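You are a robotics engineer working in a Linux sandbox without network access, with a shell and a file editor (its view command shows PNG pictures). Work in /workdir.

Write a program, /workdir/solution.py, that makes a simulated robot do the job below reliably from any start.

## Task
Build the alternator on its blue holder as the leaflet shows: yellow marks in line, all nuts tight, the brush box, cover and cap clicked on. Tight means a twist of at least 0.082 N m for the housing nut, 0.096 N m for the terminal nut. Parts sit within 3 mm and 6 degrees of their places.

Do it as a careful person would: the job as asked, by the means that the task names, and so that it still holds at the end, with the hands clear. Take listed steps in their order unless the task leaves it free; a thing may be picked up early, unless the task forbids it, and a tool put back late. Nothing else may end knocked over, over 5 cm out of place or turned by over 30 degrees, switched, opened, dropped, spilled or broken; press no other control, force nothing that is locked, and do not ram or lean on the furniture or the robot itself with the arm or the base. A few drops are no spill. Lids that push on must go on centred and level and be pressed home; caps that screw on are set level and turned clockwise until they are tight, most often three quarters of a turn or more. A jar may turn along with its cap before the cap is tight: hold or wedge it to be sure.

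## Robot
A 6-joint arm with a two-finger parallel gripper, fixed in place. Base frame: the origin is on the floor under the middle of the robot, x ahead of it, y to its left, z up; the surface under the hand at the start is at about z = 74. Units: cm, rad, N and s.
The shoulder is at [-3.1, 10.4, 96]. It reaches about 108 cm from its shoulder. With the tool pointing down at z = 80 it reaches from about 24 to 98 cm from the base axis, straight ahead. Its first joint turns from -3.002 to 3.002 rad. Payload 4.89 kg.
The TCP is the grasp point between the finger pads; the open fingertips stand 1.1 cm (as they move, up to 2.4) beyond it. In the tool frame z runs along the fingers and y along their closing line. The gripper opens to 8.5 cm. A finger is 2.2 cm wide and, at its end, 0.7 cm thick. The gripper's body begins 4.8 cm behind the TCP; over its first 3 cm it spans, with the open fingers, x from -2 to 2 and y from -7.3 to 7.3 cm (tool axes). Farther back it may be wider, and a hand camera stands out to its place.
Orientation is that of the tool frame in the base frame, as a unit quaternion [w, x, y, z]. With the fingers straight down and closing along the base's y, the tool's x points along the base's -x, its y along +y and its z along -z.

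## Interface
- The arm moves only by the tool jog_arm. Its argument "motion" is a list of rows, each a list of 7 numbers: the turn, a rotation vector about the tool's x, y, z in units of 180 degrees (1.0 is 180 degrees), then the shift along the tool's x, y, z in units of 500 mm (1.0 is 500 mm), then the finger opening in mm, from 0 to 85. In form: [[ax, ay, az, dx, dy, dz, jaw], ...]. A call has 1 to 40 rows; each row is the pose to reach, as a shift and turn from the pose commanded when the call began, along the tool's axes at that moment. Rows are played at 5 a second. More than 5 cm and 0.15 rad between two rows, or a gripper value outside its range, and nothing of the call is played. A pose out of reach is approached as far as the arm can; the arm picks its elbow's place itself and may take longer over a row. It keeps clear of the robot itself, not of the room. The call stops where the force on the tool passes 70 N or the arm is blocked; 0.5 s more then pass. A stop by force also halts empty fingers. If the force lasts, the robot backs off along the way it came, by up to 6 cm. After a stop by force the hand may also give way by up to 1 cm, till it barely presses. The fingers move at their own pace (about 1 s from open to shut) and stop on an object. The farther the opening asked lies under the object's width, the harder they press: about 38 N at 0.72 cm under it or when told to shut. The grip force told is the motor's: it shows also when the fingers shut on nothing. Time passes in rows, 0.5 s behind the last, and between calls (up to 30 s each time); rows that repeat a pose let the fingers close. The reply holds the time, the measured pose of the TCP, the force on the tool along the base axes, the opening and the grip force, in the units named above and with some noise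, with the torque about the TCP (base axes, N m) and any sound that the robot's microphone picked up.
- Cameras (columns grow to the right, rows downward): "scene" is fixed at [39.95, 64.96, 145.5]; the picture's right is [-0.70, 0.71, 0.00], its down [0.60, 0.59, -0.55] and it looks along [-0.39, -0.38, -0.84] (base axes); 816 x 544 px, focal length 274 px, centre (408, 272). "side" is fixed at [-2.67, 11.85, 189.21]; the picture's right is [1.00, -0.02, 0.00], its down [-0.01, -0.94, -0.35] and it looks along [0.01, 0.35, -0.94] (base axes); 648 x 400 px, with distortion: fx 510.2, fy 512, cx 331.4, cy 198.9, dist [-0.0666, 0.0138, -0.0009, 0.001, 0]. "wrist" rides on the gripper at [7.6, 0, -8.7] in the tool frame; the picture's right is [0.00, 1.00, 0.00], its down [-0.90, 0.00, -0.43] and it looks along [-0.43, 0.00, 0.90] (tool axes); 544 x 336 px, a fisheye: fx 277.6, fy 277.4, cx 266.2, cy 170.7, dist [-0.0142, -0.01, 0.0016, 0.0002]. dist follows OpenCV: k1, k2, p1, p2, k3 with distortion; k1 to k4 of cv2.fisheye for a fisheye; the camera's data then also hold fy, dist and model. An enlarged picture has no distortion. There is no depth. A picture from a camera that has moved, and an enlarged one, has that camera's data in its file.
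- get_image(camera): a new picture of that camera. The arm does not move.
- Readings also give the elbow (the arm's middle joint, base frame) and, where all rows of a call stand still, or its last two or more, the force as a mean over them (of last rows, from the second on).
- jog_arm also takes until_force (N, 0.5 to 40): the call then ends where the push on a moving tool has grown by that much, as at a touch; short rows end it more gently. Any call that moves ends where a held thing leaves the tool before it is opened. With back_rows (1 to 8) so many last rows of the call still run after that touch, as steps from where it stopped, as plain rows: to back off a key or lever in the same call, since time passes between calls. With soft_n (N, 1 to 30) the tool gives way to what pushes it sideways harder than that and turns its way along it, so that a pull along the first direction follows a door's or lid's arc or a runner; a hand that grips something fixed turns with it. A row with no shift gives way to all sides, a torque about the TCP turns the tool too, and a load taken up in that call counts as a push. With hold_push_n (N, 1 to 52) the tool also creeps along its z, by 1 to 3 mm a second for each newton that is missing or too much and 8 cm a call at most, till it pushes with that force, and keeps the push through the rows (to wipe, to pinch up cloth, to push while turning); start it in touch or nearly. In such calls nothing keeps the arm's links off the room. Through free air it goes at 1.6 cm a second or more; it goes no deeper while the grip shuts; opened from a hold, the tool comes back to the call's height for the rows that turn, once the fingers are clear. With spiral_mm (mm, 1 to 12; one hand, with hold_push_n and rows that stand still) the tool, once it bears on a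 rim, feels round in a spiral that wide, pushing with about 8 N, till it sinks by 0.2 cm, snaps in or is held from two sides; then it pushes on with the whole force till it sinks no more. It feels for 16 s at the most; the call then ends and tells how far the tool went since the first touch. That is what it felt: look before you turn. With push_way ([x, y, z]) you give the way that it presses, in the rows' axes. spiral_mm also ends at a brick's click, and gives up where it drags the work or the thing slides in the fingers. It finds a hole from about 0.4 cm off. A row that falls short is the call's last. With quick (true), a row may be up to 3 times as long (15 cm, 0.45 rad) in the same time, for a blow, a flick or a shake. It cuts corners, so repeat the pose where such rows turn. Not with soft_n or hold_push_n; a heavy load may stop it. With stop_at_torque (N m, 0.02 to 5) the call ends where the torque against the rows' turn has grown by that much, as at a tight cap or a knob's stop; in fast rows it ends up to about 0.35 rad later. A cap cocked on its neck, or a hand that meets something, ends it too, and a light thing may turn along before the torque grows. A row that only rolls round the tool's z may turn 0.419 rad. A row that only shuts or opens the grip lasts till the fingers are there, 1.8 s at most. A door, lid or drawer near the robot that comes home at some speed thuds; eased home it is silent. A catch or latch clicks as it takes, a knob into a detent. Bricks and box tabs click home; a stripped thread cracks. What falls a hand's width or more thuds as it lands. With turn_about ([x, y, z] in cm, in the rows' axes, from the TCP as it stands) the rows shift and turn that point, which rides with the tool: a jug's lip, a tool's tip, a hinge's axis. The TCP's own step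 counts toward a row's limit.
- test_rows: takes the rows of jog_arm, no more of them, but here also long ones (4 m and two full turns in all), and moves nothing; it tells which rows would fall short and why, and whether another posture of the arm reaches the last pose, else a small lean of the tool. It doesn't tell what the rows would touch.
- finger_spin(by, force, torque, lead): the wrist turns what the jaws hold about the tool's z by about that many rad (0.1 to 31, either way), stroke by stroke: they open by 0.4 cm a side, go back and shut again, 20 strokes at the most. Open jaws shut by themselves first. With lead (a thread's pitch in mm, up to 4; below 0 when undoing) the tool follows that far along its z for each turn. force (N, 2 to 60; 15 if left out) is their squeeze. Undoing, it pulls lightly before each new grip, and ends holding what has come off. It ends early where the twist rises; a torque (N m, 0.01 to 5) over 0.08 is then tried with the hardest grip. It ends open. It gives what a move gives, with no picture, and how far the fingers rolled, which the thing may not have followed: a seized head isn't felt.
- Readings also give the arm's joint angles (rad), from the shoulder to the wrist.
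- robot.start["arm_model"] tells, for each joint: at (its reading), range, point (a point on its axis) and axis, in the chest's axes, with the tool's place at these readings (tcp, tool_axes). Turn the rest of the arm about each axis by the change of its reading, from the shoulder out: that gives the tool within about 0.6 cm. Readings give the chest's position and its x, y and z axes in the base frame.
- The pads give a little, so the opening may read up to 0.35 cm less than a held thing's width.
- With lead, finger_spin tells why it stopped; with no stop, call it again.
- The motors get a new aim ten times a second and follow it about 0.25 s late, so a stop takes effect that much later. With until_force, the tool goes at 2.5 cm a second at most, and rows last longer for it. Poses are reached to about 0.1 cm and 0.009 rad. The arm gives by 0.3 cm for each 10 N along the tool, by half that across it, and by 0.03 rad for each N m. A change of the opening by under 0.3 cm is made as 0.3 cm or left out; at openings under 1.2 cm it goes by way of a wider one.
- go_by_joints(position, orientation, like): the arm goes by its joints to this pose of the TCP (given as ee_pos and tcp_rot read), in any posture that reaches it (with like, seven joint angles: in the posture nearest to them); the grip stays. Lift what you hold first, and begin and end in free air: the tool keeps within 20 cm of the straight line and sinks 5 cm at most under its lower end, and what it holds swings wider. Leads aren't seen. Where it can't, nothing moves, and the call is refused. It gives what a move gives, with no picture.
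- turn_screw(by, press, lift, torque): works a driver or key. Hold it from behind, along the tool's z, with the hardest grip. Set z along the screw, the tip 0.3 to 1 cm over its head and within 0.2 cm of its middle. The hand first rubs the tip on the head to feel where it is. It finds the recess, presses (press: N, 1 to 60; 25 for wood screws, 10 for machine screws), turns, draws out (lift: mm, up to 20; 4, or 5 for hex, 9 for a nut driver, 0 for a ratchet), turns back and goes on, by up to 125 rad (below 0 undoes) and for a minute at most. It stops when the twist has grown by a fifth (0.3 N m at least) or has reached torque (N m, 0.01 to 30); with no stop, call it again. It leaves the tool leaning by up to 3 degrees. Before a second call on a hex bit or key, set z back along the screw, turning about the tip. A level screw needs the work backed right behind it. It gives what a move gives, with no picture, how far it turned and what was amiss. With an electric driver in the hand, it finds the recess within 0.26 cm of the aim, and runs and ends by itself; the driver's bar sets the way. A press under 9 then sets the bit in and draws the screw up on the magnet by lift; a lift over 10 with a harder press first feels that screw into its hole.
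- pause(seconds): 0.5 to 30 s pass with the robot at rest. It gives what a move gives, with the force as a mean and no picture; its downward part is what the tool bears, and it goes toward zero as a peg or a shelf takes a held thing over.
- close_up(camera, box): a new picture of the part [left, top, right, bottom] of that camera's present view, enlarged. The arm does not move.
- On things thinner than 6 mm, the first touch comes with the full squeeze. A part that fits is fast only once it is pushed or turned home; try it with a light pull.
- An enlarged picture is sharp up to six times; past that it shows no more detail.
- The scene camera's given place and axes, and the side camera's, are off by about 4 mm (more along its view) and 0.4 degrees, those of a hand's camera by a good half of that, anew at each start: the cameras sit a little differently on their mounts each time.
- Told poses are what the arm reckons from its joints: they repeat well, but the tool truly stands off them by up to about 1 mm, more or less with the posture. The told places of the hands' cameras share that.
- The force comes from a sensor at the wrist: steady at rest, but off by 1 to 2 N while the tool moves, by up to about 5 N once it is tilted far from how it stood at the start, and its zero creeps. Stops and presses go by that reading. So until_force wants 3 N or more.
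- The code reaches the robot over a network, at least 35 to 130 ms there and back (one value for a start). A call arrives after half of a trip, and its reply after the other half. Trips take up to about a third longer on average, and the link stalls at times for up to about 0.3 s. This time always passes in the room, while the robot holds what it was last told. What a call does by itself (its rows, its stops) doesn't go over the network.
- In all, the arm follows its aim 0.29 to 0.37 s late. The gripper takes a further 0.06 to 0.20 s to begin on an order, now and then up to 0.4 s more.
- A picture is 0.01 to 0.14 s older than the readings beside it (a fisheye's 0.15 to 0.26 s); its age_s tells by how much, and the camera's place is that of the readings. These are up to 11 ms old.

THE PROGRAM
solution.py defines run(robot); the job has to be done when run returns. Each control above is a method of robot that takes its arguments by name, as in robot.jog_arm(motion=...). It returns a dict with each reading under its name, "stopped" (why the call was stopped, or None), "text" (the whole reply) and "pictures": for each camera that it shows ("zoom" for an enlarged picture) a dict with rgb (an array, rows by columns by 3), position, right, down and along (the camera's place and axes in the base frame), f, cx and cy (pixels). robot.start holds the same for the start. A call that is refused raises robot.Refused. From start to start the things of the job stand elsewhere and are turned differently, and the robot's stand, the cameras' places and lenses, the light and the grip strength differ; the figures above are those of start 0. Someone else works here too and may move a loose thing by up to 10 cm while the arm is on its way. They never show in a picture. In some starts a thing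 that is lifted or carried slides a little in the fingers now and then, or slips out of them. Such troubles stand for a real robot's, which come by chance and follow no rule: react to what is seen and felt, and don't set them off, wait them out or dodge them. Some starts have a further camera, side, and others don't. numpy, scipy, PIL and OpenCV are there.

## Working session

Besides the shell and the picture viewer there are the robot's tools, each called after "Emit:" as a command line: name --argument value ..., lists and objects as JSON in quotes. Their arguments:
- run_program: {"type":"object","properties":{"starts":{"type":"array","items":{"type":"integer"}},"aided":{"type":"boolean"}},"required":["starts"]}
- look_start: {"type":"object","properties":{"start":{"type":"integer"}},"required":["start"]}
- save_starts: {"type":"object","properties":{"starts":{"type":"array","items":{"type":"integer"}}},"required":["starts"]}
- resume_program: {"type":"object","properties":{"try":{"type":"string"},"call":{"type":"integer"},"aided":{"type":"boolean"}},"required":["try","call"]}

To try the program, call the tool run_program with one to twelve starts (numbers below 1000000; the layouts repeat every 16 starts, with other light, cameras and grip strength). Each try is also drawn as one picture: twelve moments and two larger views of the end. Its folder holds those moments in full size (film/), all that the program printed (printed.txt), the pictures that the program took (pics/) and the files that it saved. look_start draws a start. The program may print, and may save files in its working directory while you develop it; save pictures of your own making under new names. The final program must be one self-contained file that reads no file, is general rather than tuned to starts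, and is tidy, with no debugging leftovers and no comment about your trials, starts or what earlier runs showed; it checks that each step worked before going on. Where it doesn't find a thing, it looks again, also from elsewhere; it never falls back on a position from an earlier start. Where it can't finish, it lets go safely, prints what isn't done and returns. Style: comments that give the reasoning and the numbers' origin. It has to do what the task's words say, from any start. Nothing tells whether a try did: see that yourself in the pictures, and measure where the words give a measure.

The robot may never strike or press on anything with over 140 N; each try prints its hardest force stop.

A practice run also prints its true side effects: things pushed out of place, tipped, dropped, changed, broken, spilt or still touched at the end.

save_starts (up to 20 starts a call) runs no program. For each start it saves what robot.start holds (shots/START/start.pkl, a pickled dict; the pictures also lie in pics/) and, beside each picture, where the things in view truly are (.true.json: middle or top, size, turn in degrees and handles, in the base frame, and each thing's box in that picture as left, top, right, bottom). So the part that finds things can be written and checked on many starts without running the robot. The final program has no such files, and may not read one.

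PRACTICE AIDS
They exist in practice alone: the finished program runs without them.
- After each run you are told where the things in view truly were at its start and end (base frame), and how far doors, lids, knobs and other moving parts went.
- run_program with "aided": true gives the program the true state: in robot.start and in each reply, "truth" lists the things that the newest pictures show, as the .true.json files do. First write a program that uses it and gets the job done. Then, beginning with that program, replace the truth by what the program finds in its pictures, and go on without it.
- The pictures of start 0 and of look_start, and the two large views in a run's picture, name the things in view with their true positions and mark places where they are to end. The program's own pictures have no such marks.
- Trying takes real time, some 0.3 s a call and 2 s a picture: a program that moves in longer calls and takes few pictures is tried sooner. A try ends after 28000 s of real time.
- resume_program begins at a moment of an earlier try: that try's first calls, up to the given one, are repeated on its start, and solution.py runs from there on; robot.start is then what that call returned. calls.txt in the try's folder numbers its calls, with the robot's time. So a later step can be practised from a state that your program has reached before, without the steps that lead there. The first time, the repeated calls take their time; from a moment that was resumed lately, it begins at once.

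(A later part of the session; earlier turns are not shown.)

View /workdir/tmp/s.png

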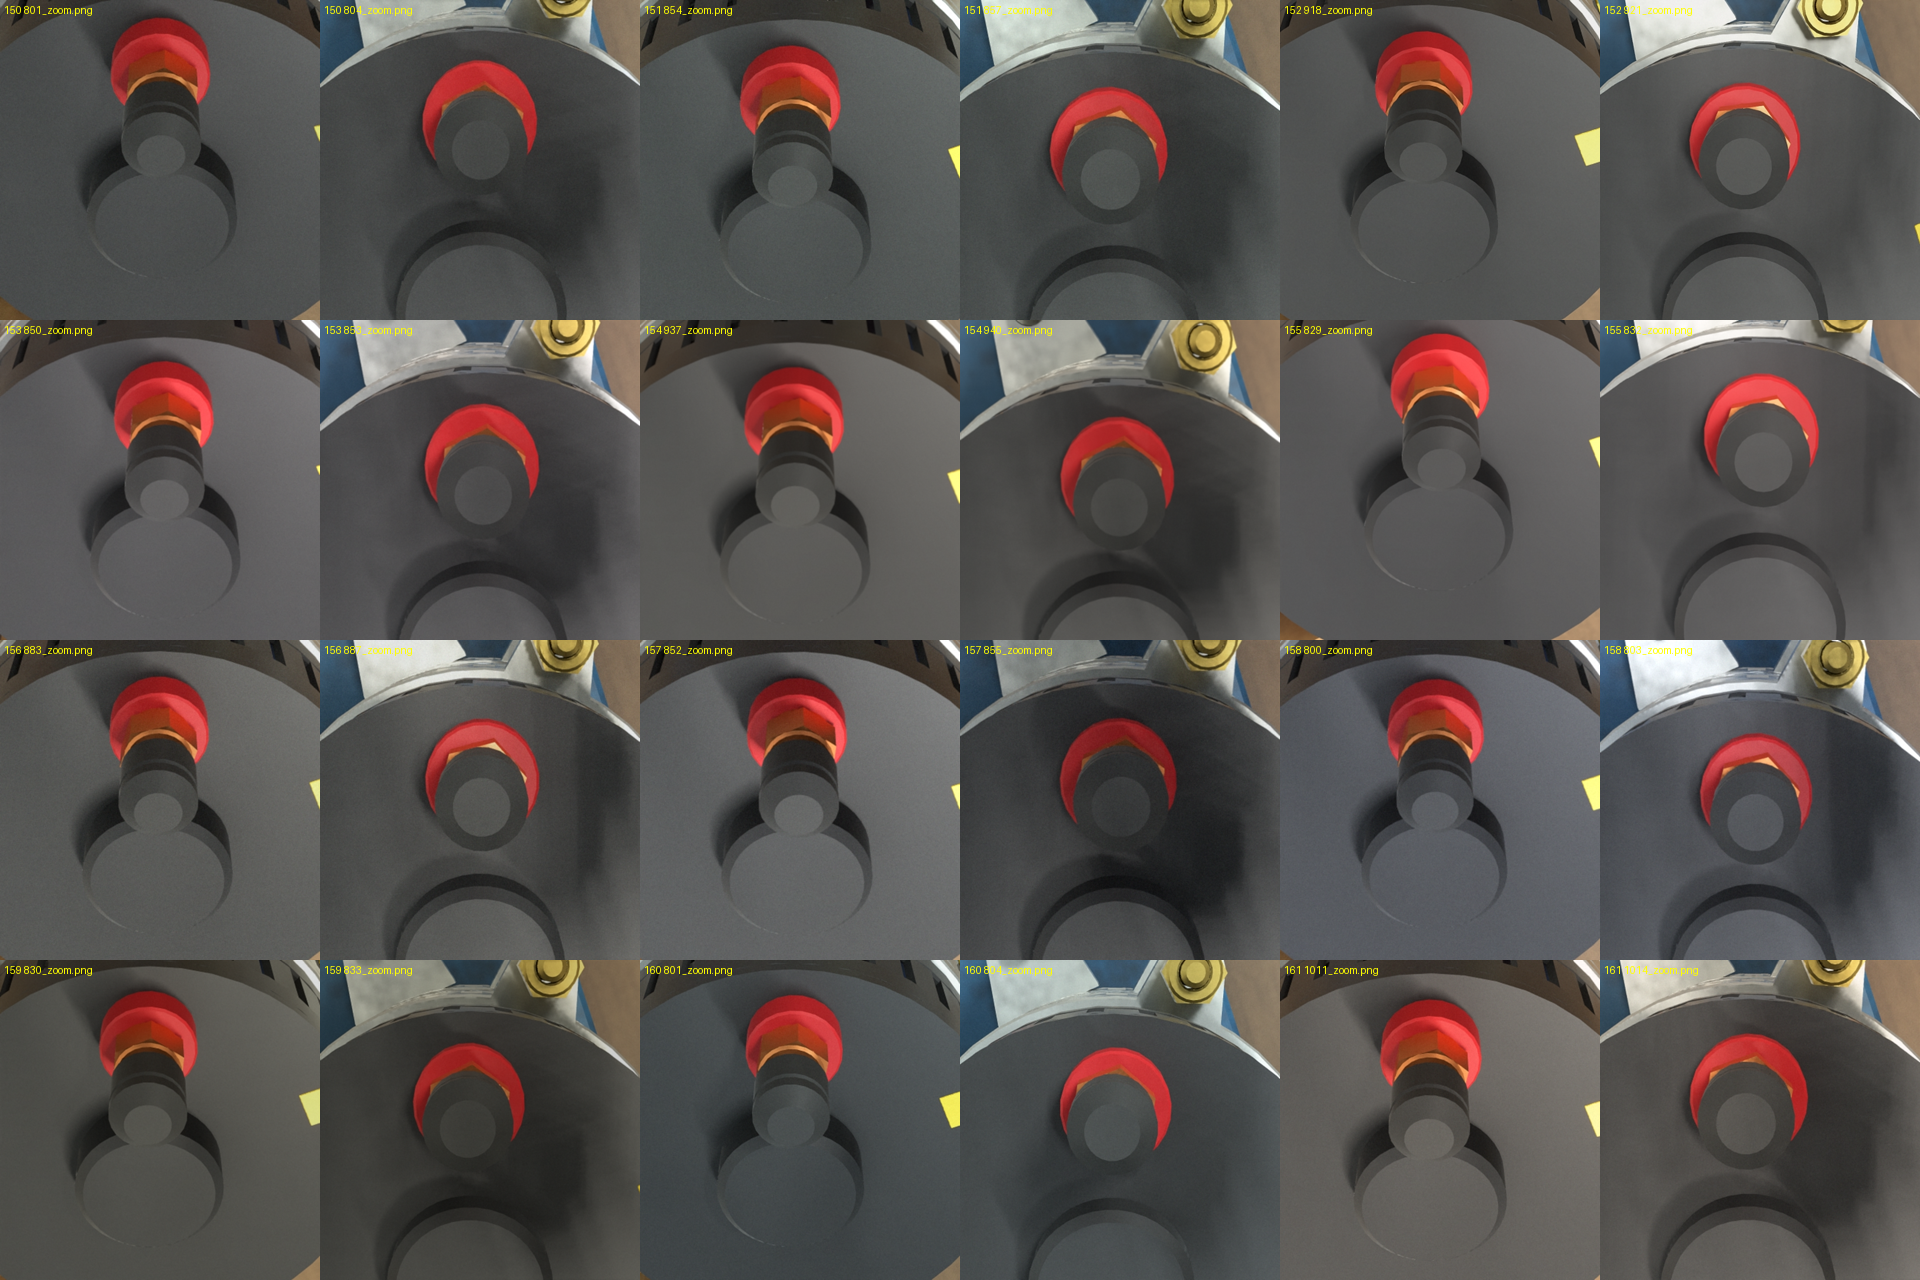

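```bash
cd /workdir && ls runs/007_start0/*.pkl | grep -i reg; grep -n -i "regulator" src/*.py | head -20; python3 -c "
from PIL import Image
print(Image.open('tmp/leaf.png').size)"; cat dev/sheet.py | head -20
```

```text
runs/007_start0/reg_0.pkl
runs/007_start0/reg_1.pkl
runs/007_start0/reg_2.pkl
runs/007_start0/reg_4.pkl
runs/007_start0/reg_5.pkl
runs/007_start0/reg_7.pkl
runs/007_start0/reg_8.pkl
src/b_shapes.py:136:REGULATOR_AT = np.array([0.0, -3.64])
src/b_shapes.py:137:FIN_EDGES = [(k - 1.5) * 0.298 + side for k in range(4) for side in (-0.05, 0.05)]      # on the regulator
src/b_shapes.py:184:        s.wall(0.19, 3.7, 4.4, REGULATOR_AT + [x, 0])
src/b_shapes.py:201:def regulator_shape():
src/b_shapes.py:211:def fallen_regulator(tilt):
src/b_shapes.py:336:    "regulator": regulator_shape(),
src/b_shapes.py:349:    "regulator": [fallen_regulator(PI / 2), fallen_regulator(PI)],
src/c_wmap.py:17:    "regulator": (1.0, 2.5, [(BLUE, 0.0, 1.7, 0.5)]),
src/e_part.py:34:    "regulator": [Grip(1.39, 0.25)],
src/e_part.py:50:    "regulator": [(3.4, (0, 0, 0.45), 0)],
src/e_part.py:68:    "regulator": (12.03, REGULATOR_AT, every(PI), 1.8),
(2064, 1632)
import pickle,sys,glob,numpy as np,cv2
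from PIL import Image
def sheet(files,out,cols=4,size=400,flip=False):
    ims=[]
    for f in files:
        im=pickle.load(open(f,'rb'))['rgb'] if f.endswith('.pkl') else np.array(Image.open(f).convert('RGB'))
        if flip: im=im[::-1,::-1]
        h=int(im.shape[0]*size/im.shape[1])
        im=cv2.resize(im,(size,h),interpolation=cv2.INTER_AREA)
        cv2.putText(im,f.split('/')[-1].rsplit('.',1)[0],(3,14),0,0.45,(255,255,0),1)
        ims.append(im)
    H=max(i.shape[0] for i in ims)
    ims=[np.pad(i,((0,H-i.shape[0]),(0,0),(0,0))) for i in ims]
    while len(ims)%cols: ims.append(np.zeros_like(ims[0]))
    Image.fromarray(np.vstack([np.hstack(ims[i:i+cols]) for i in range(0,len(ims),cols)])).save(out)
if __name__=='__main__':
    a=sys.argv[1:]
    sheet(a[3:],'tmp/s.png',int(a[0]),int(a[1]),a[2]=='f')
```

View /workdir/tmp/leaf.png

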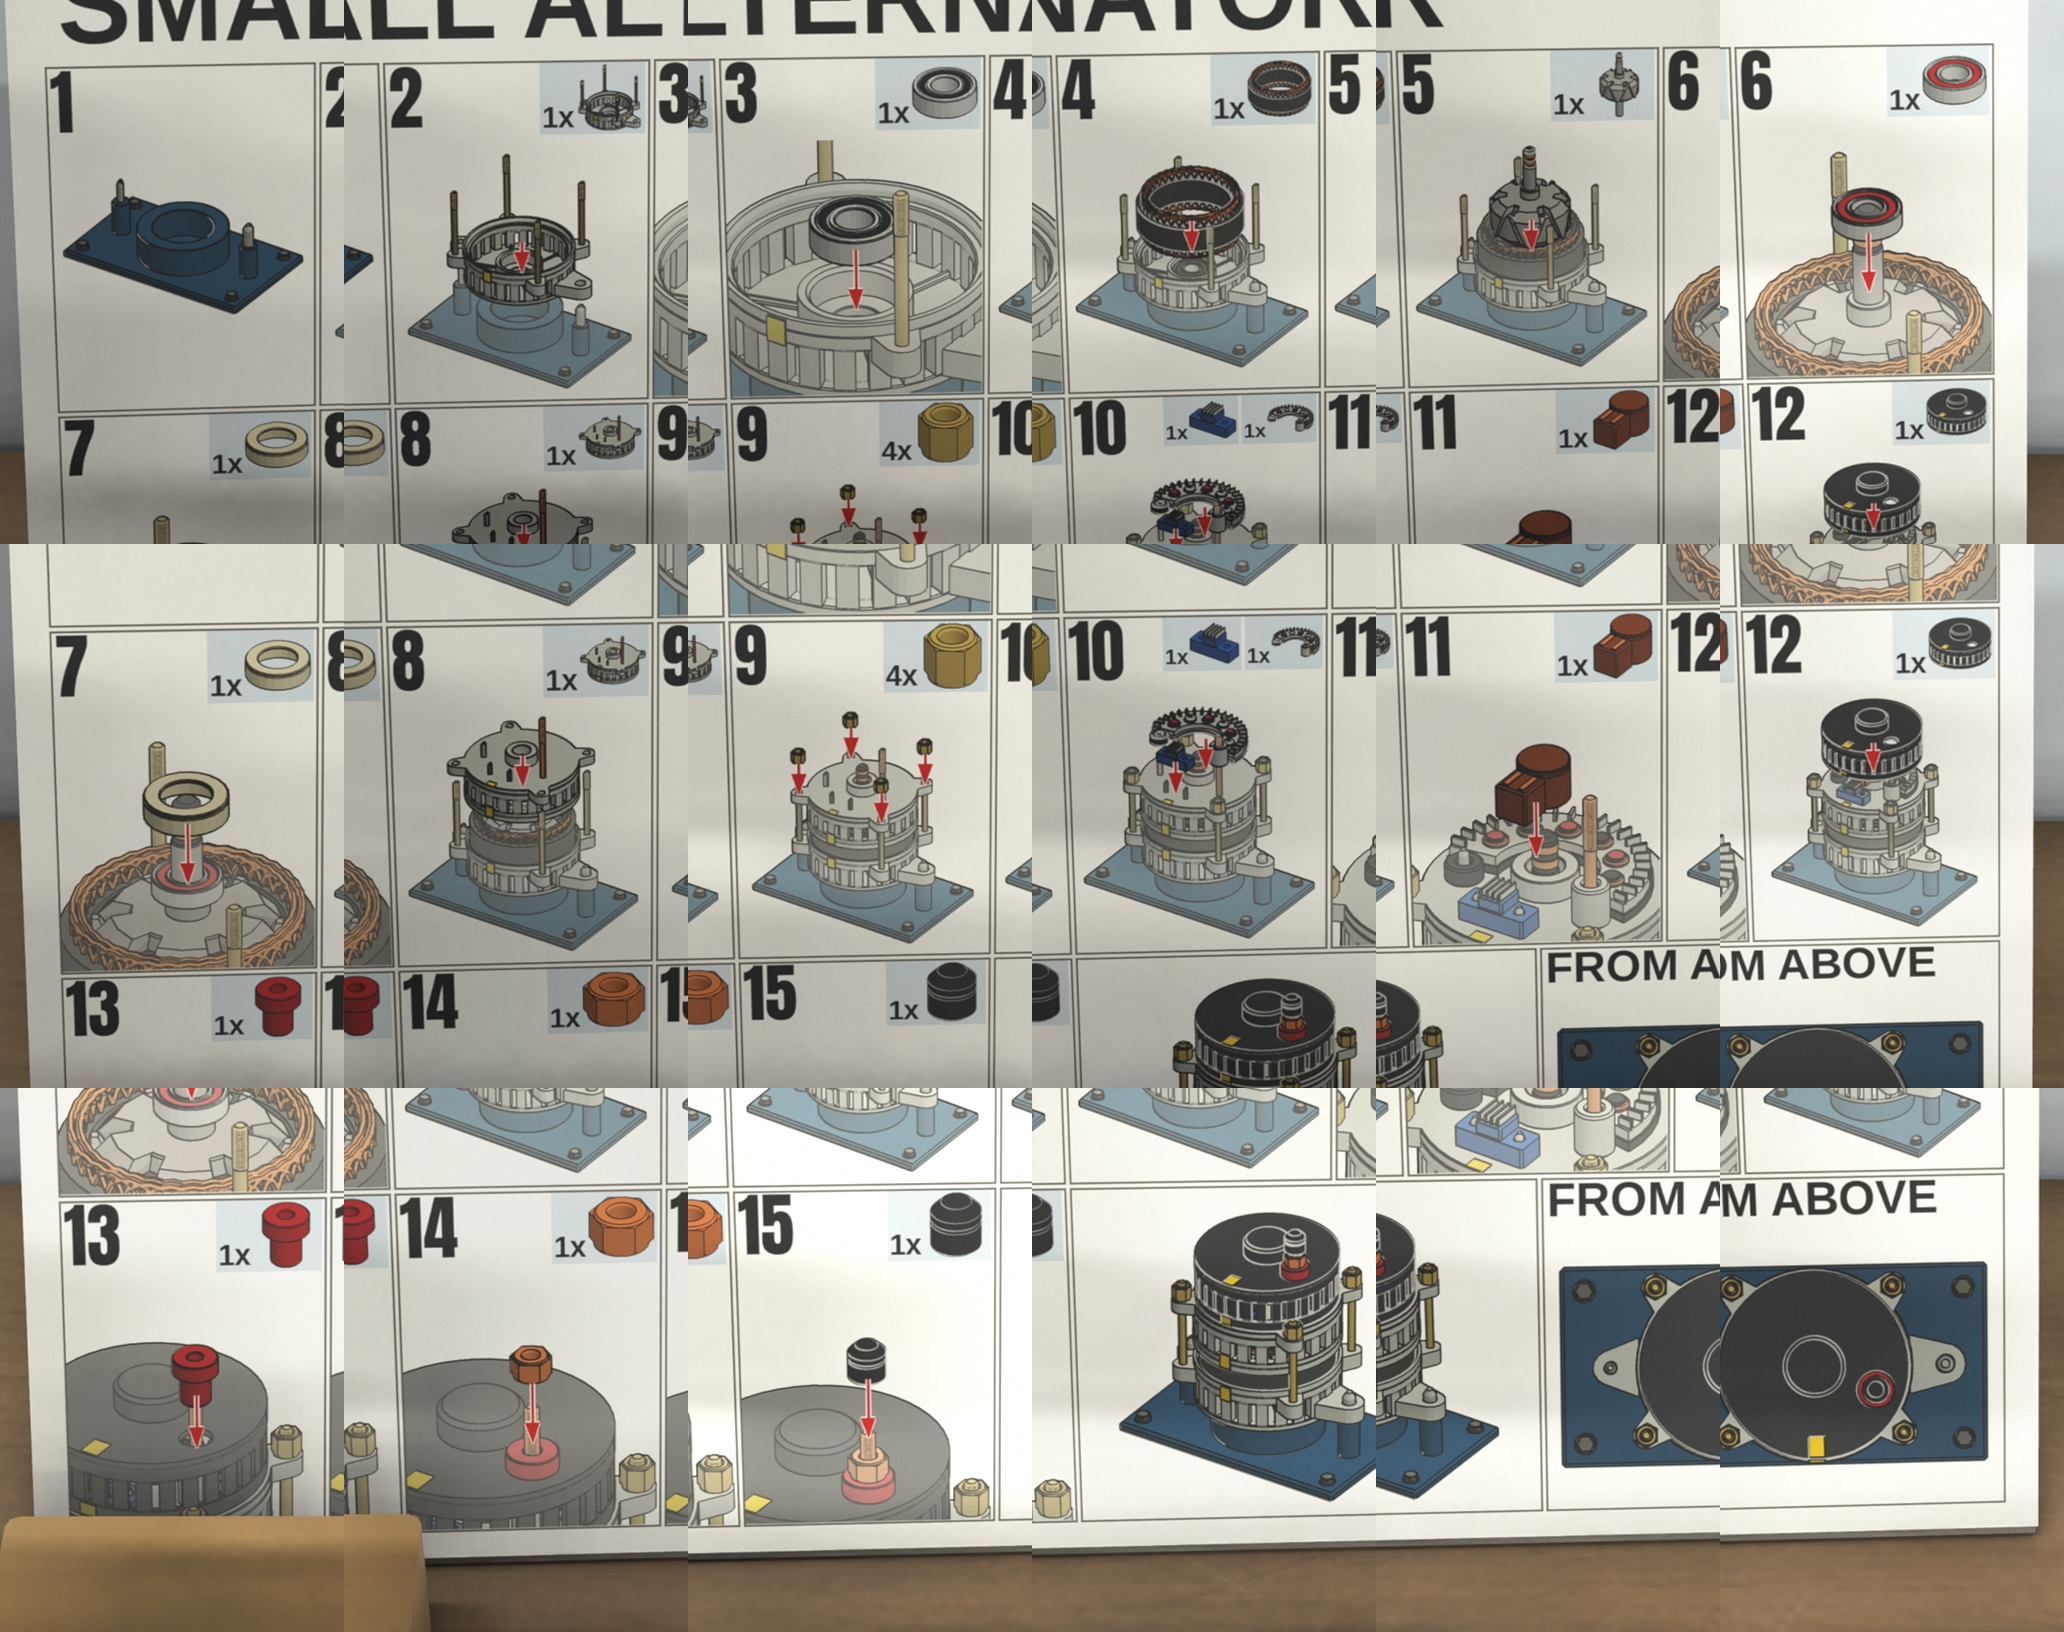

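```bash
cd /workdir && python3 dev/sheet.py 4 340 n runs/007_start0/reg_*.pkl
```

```text
(no output)
```

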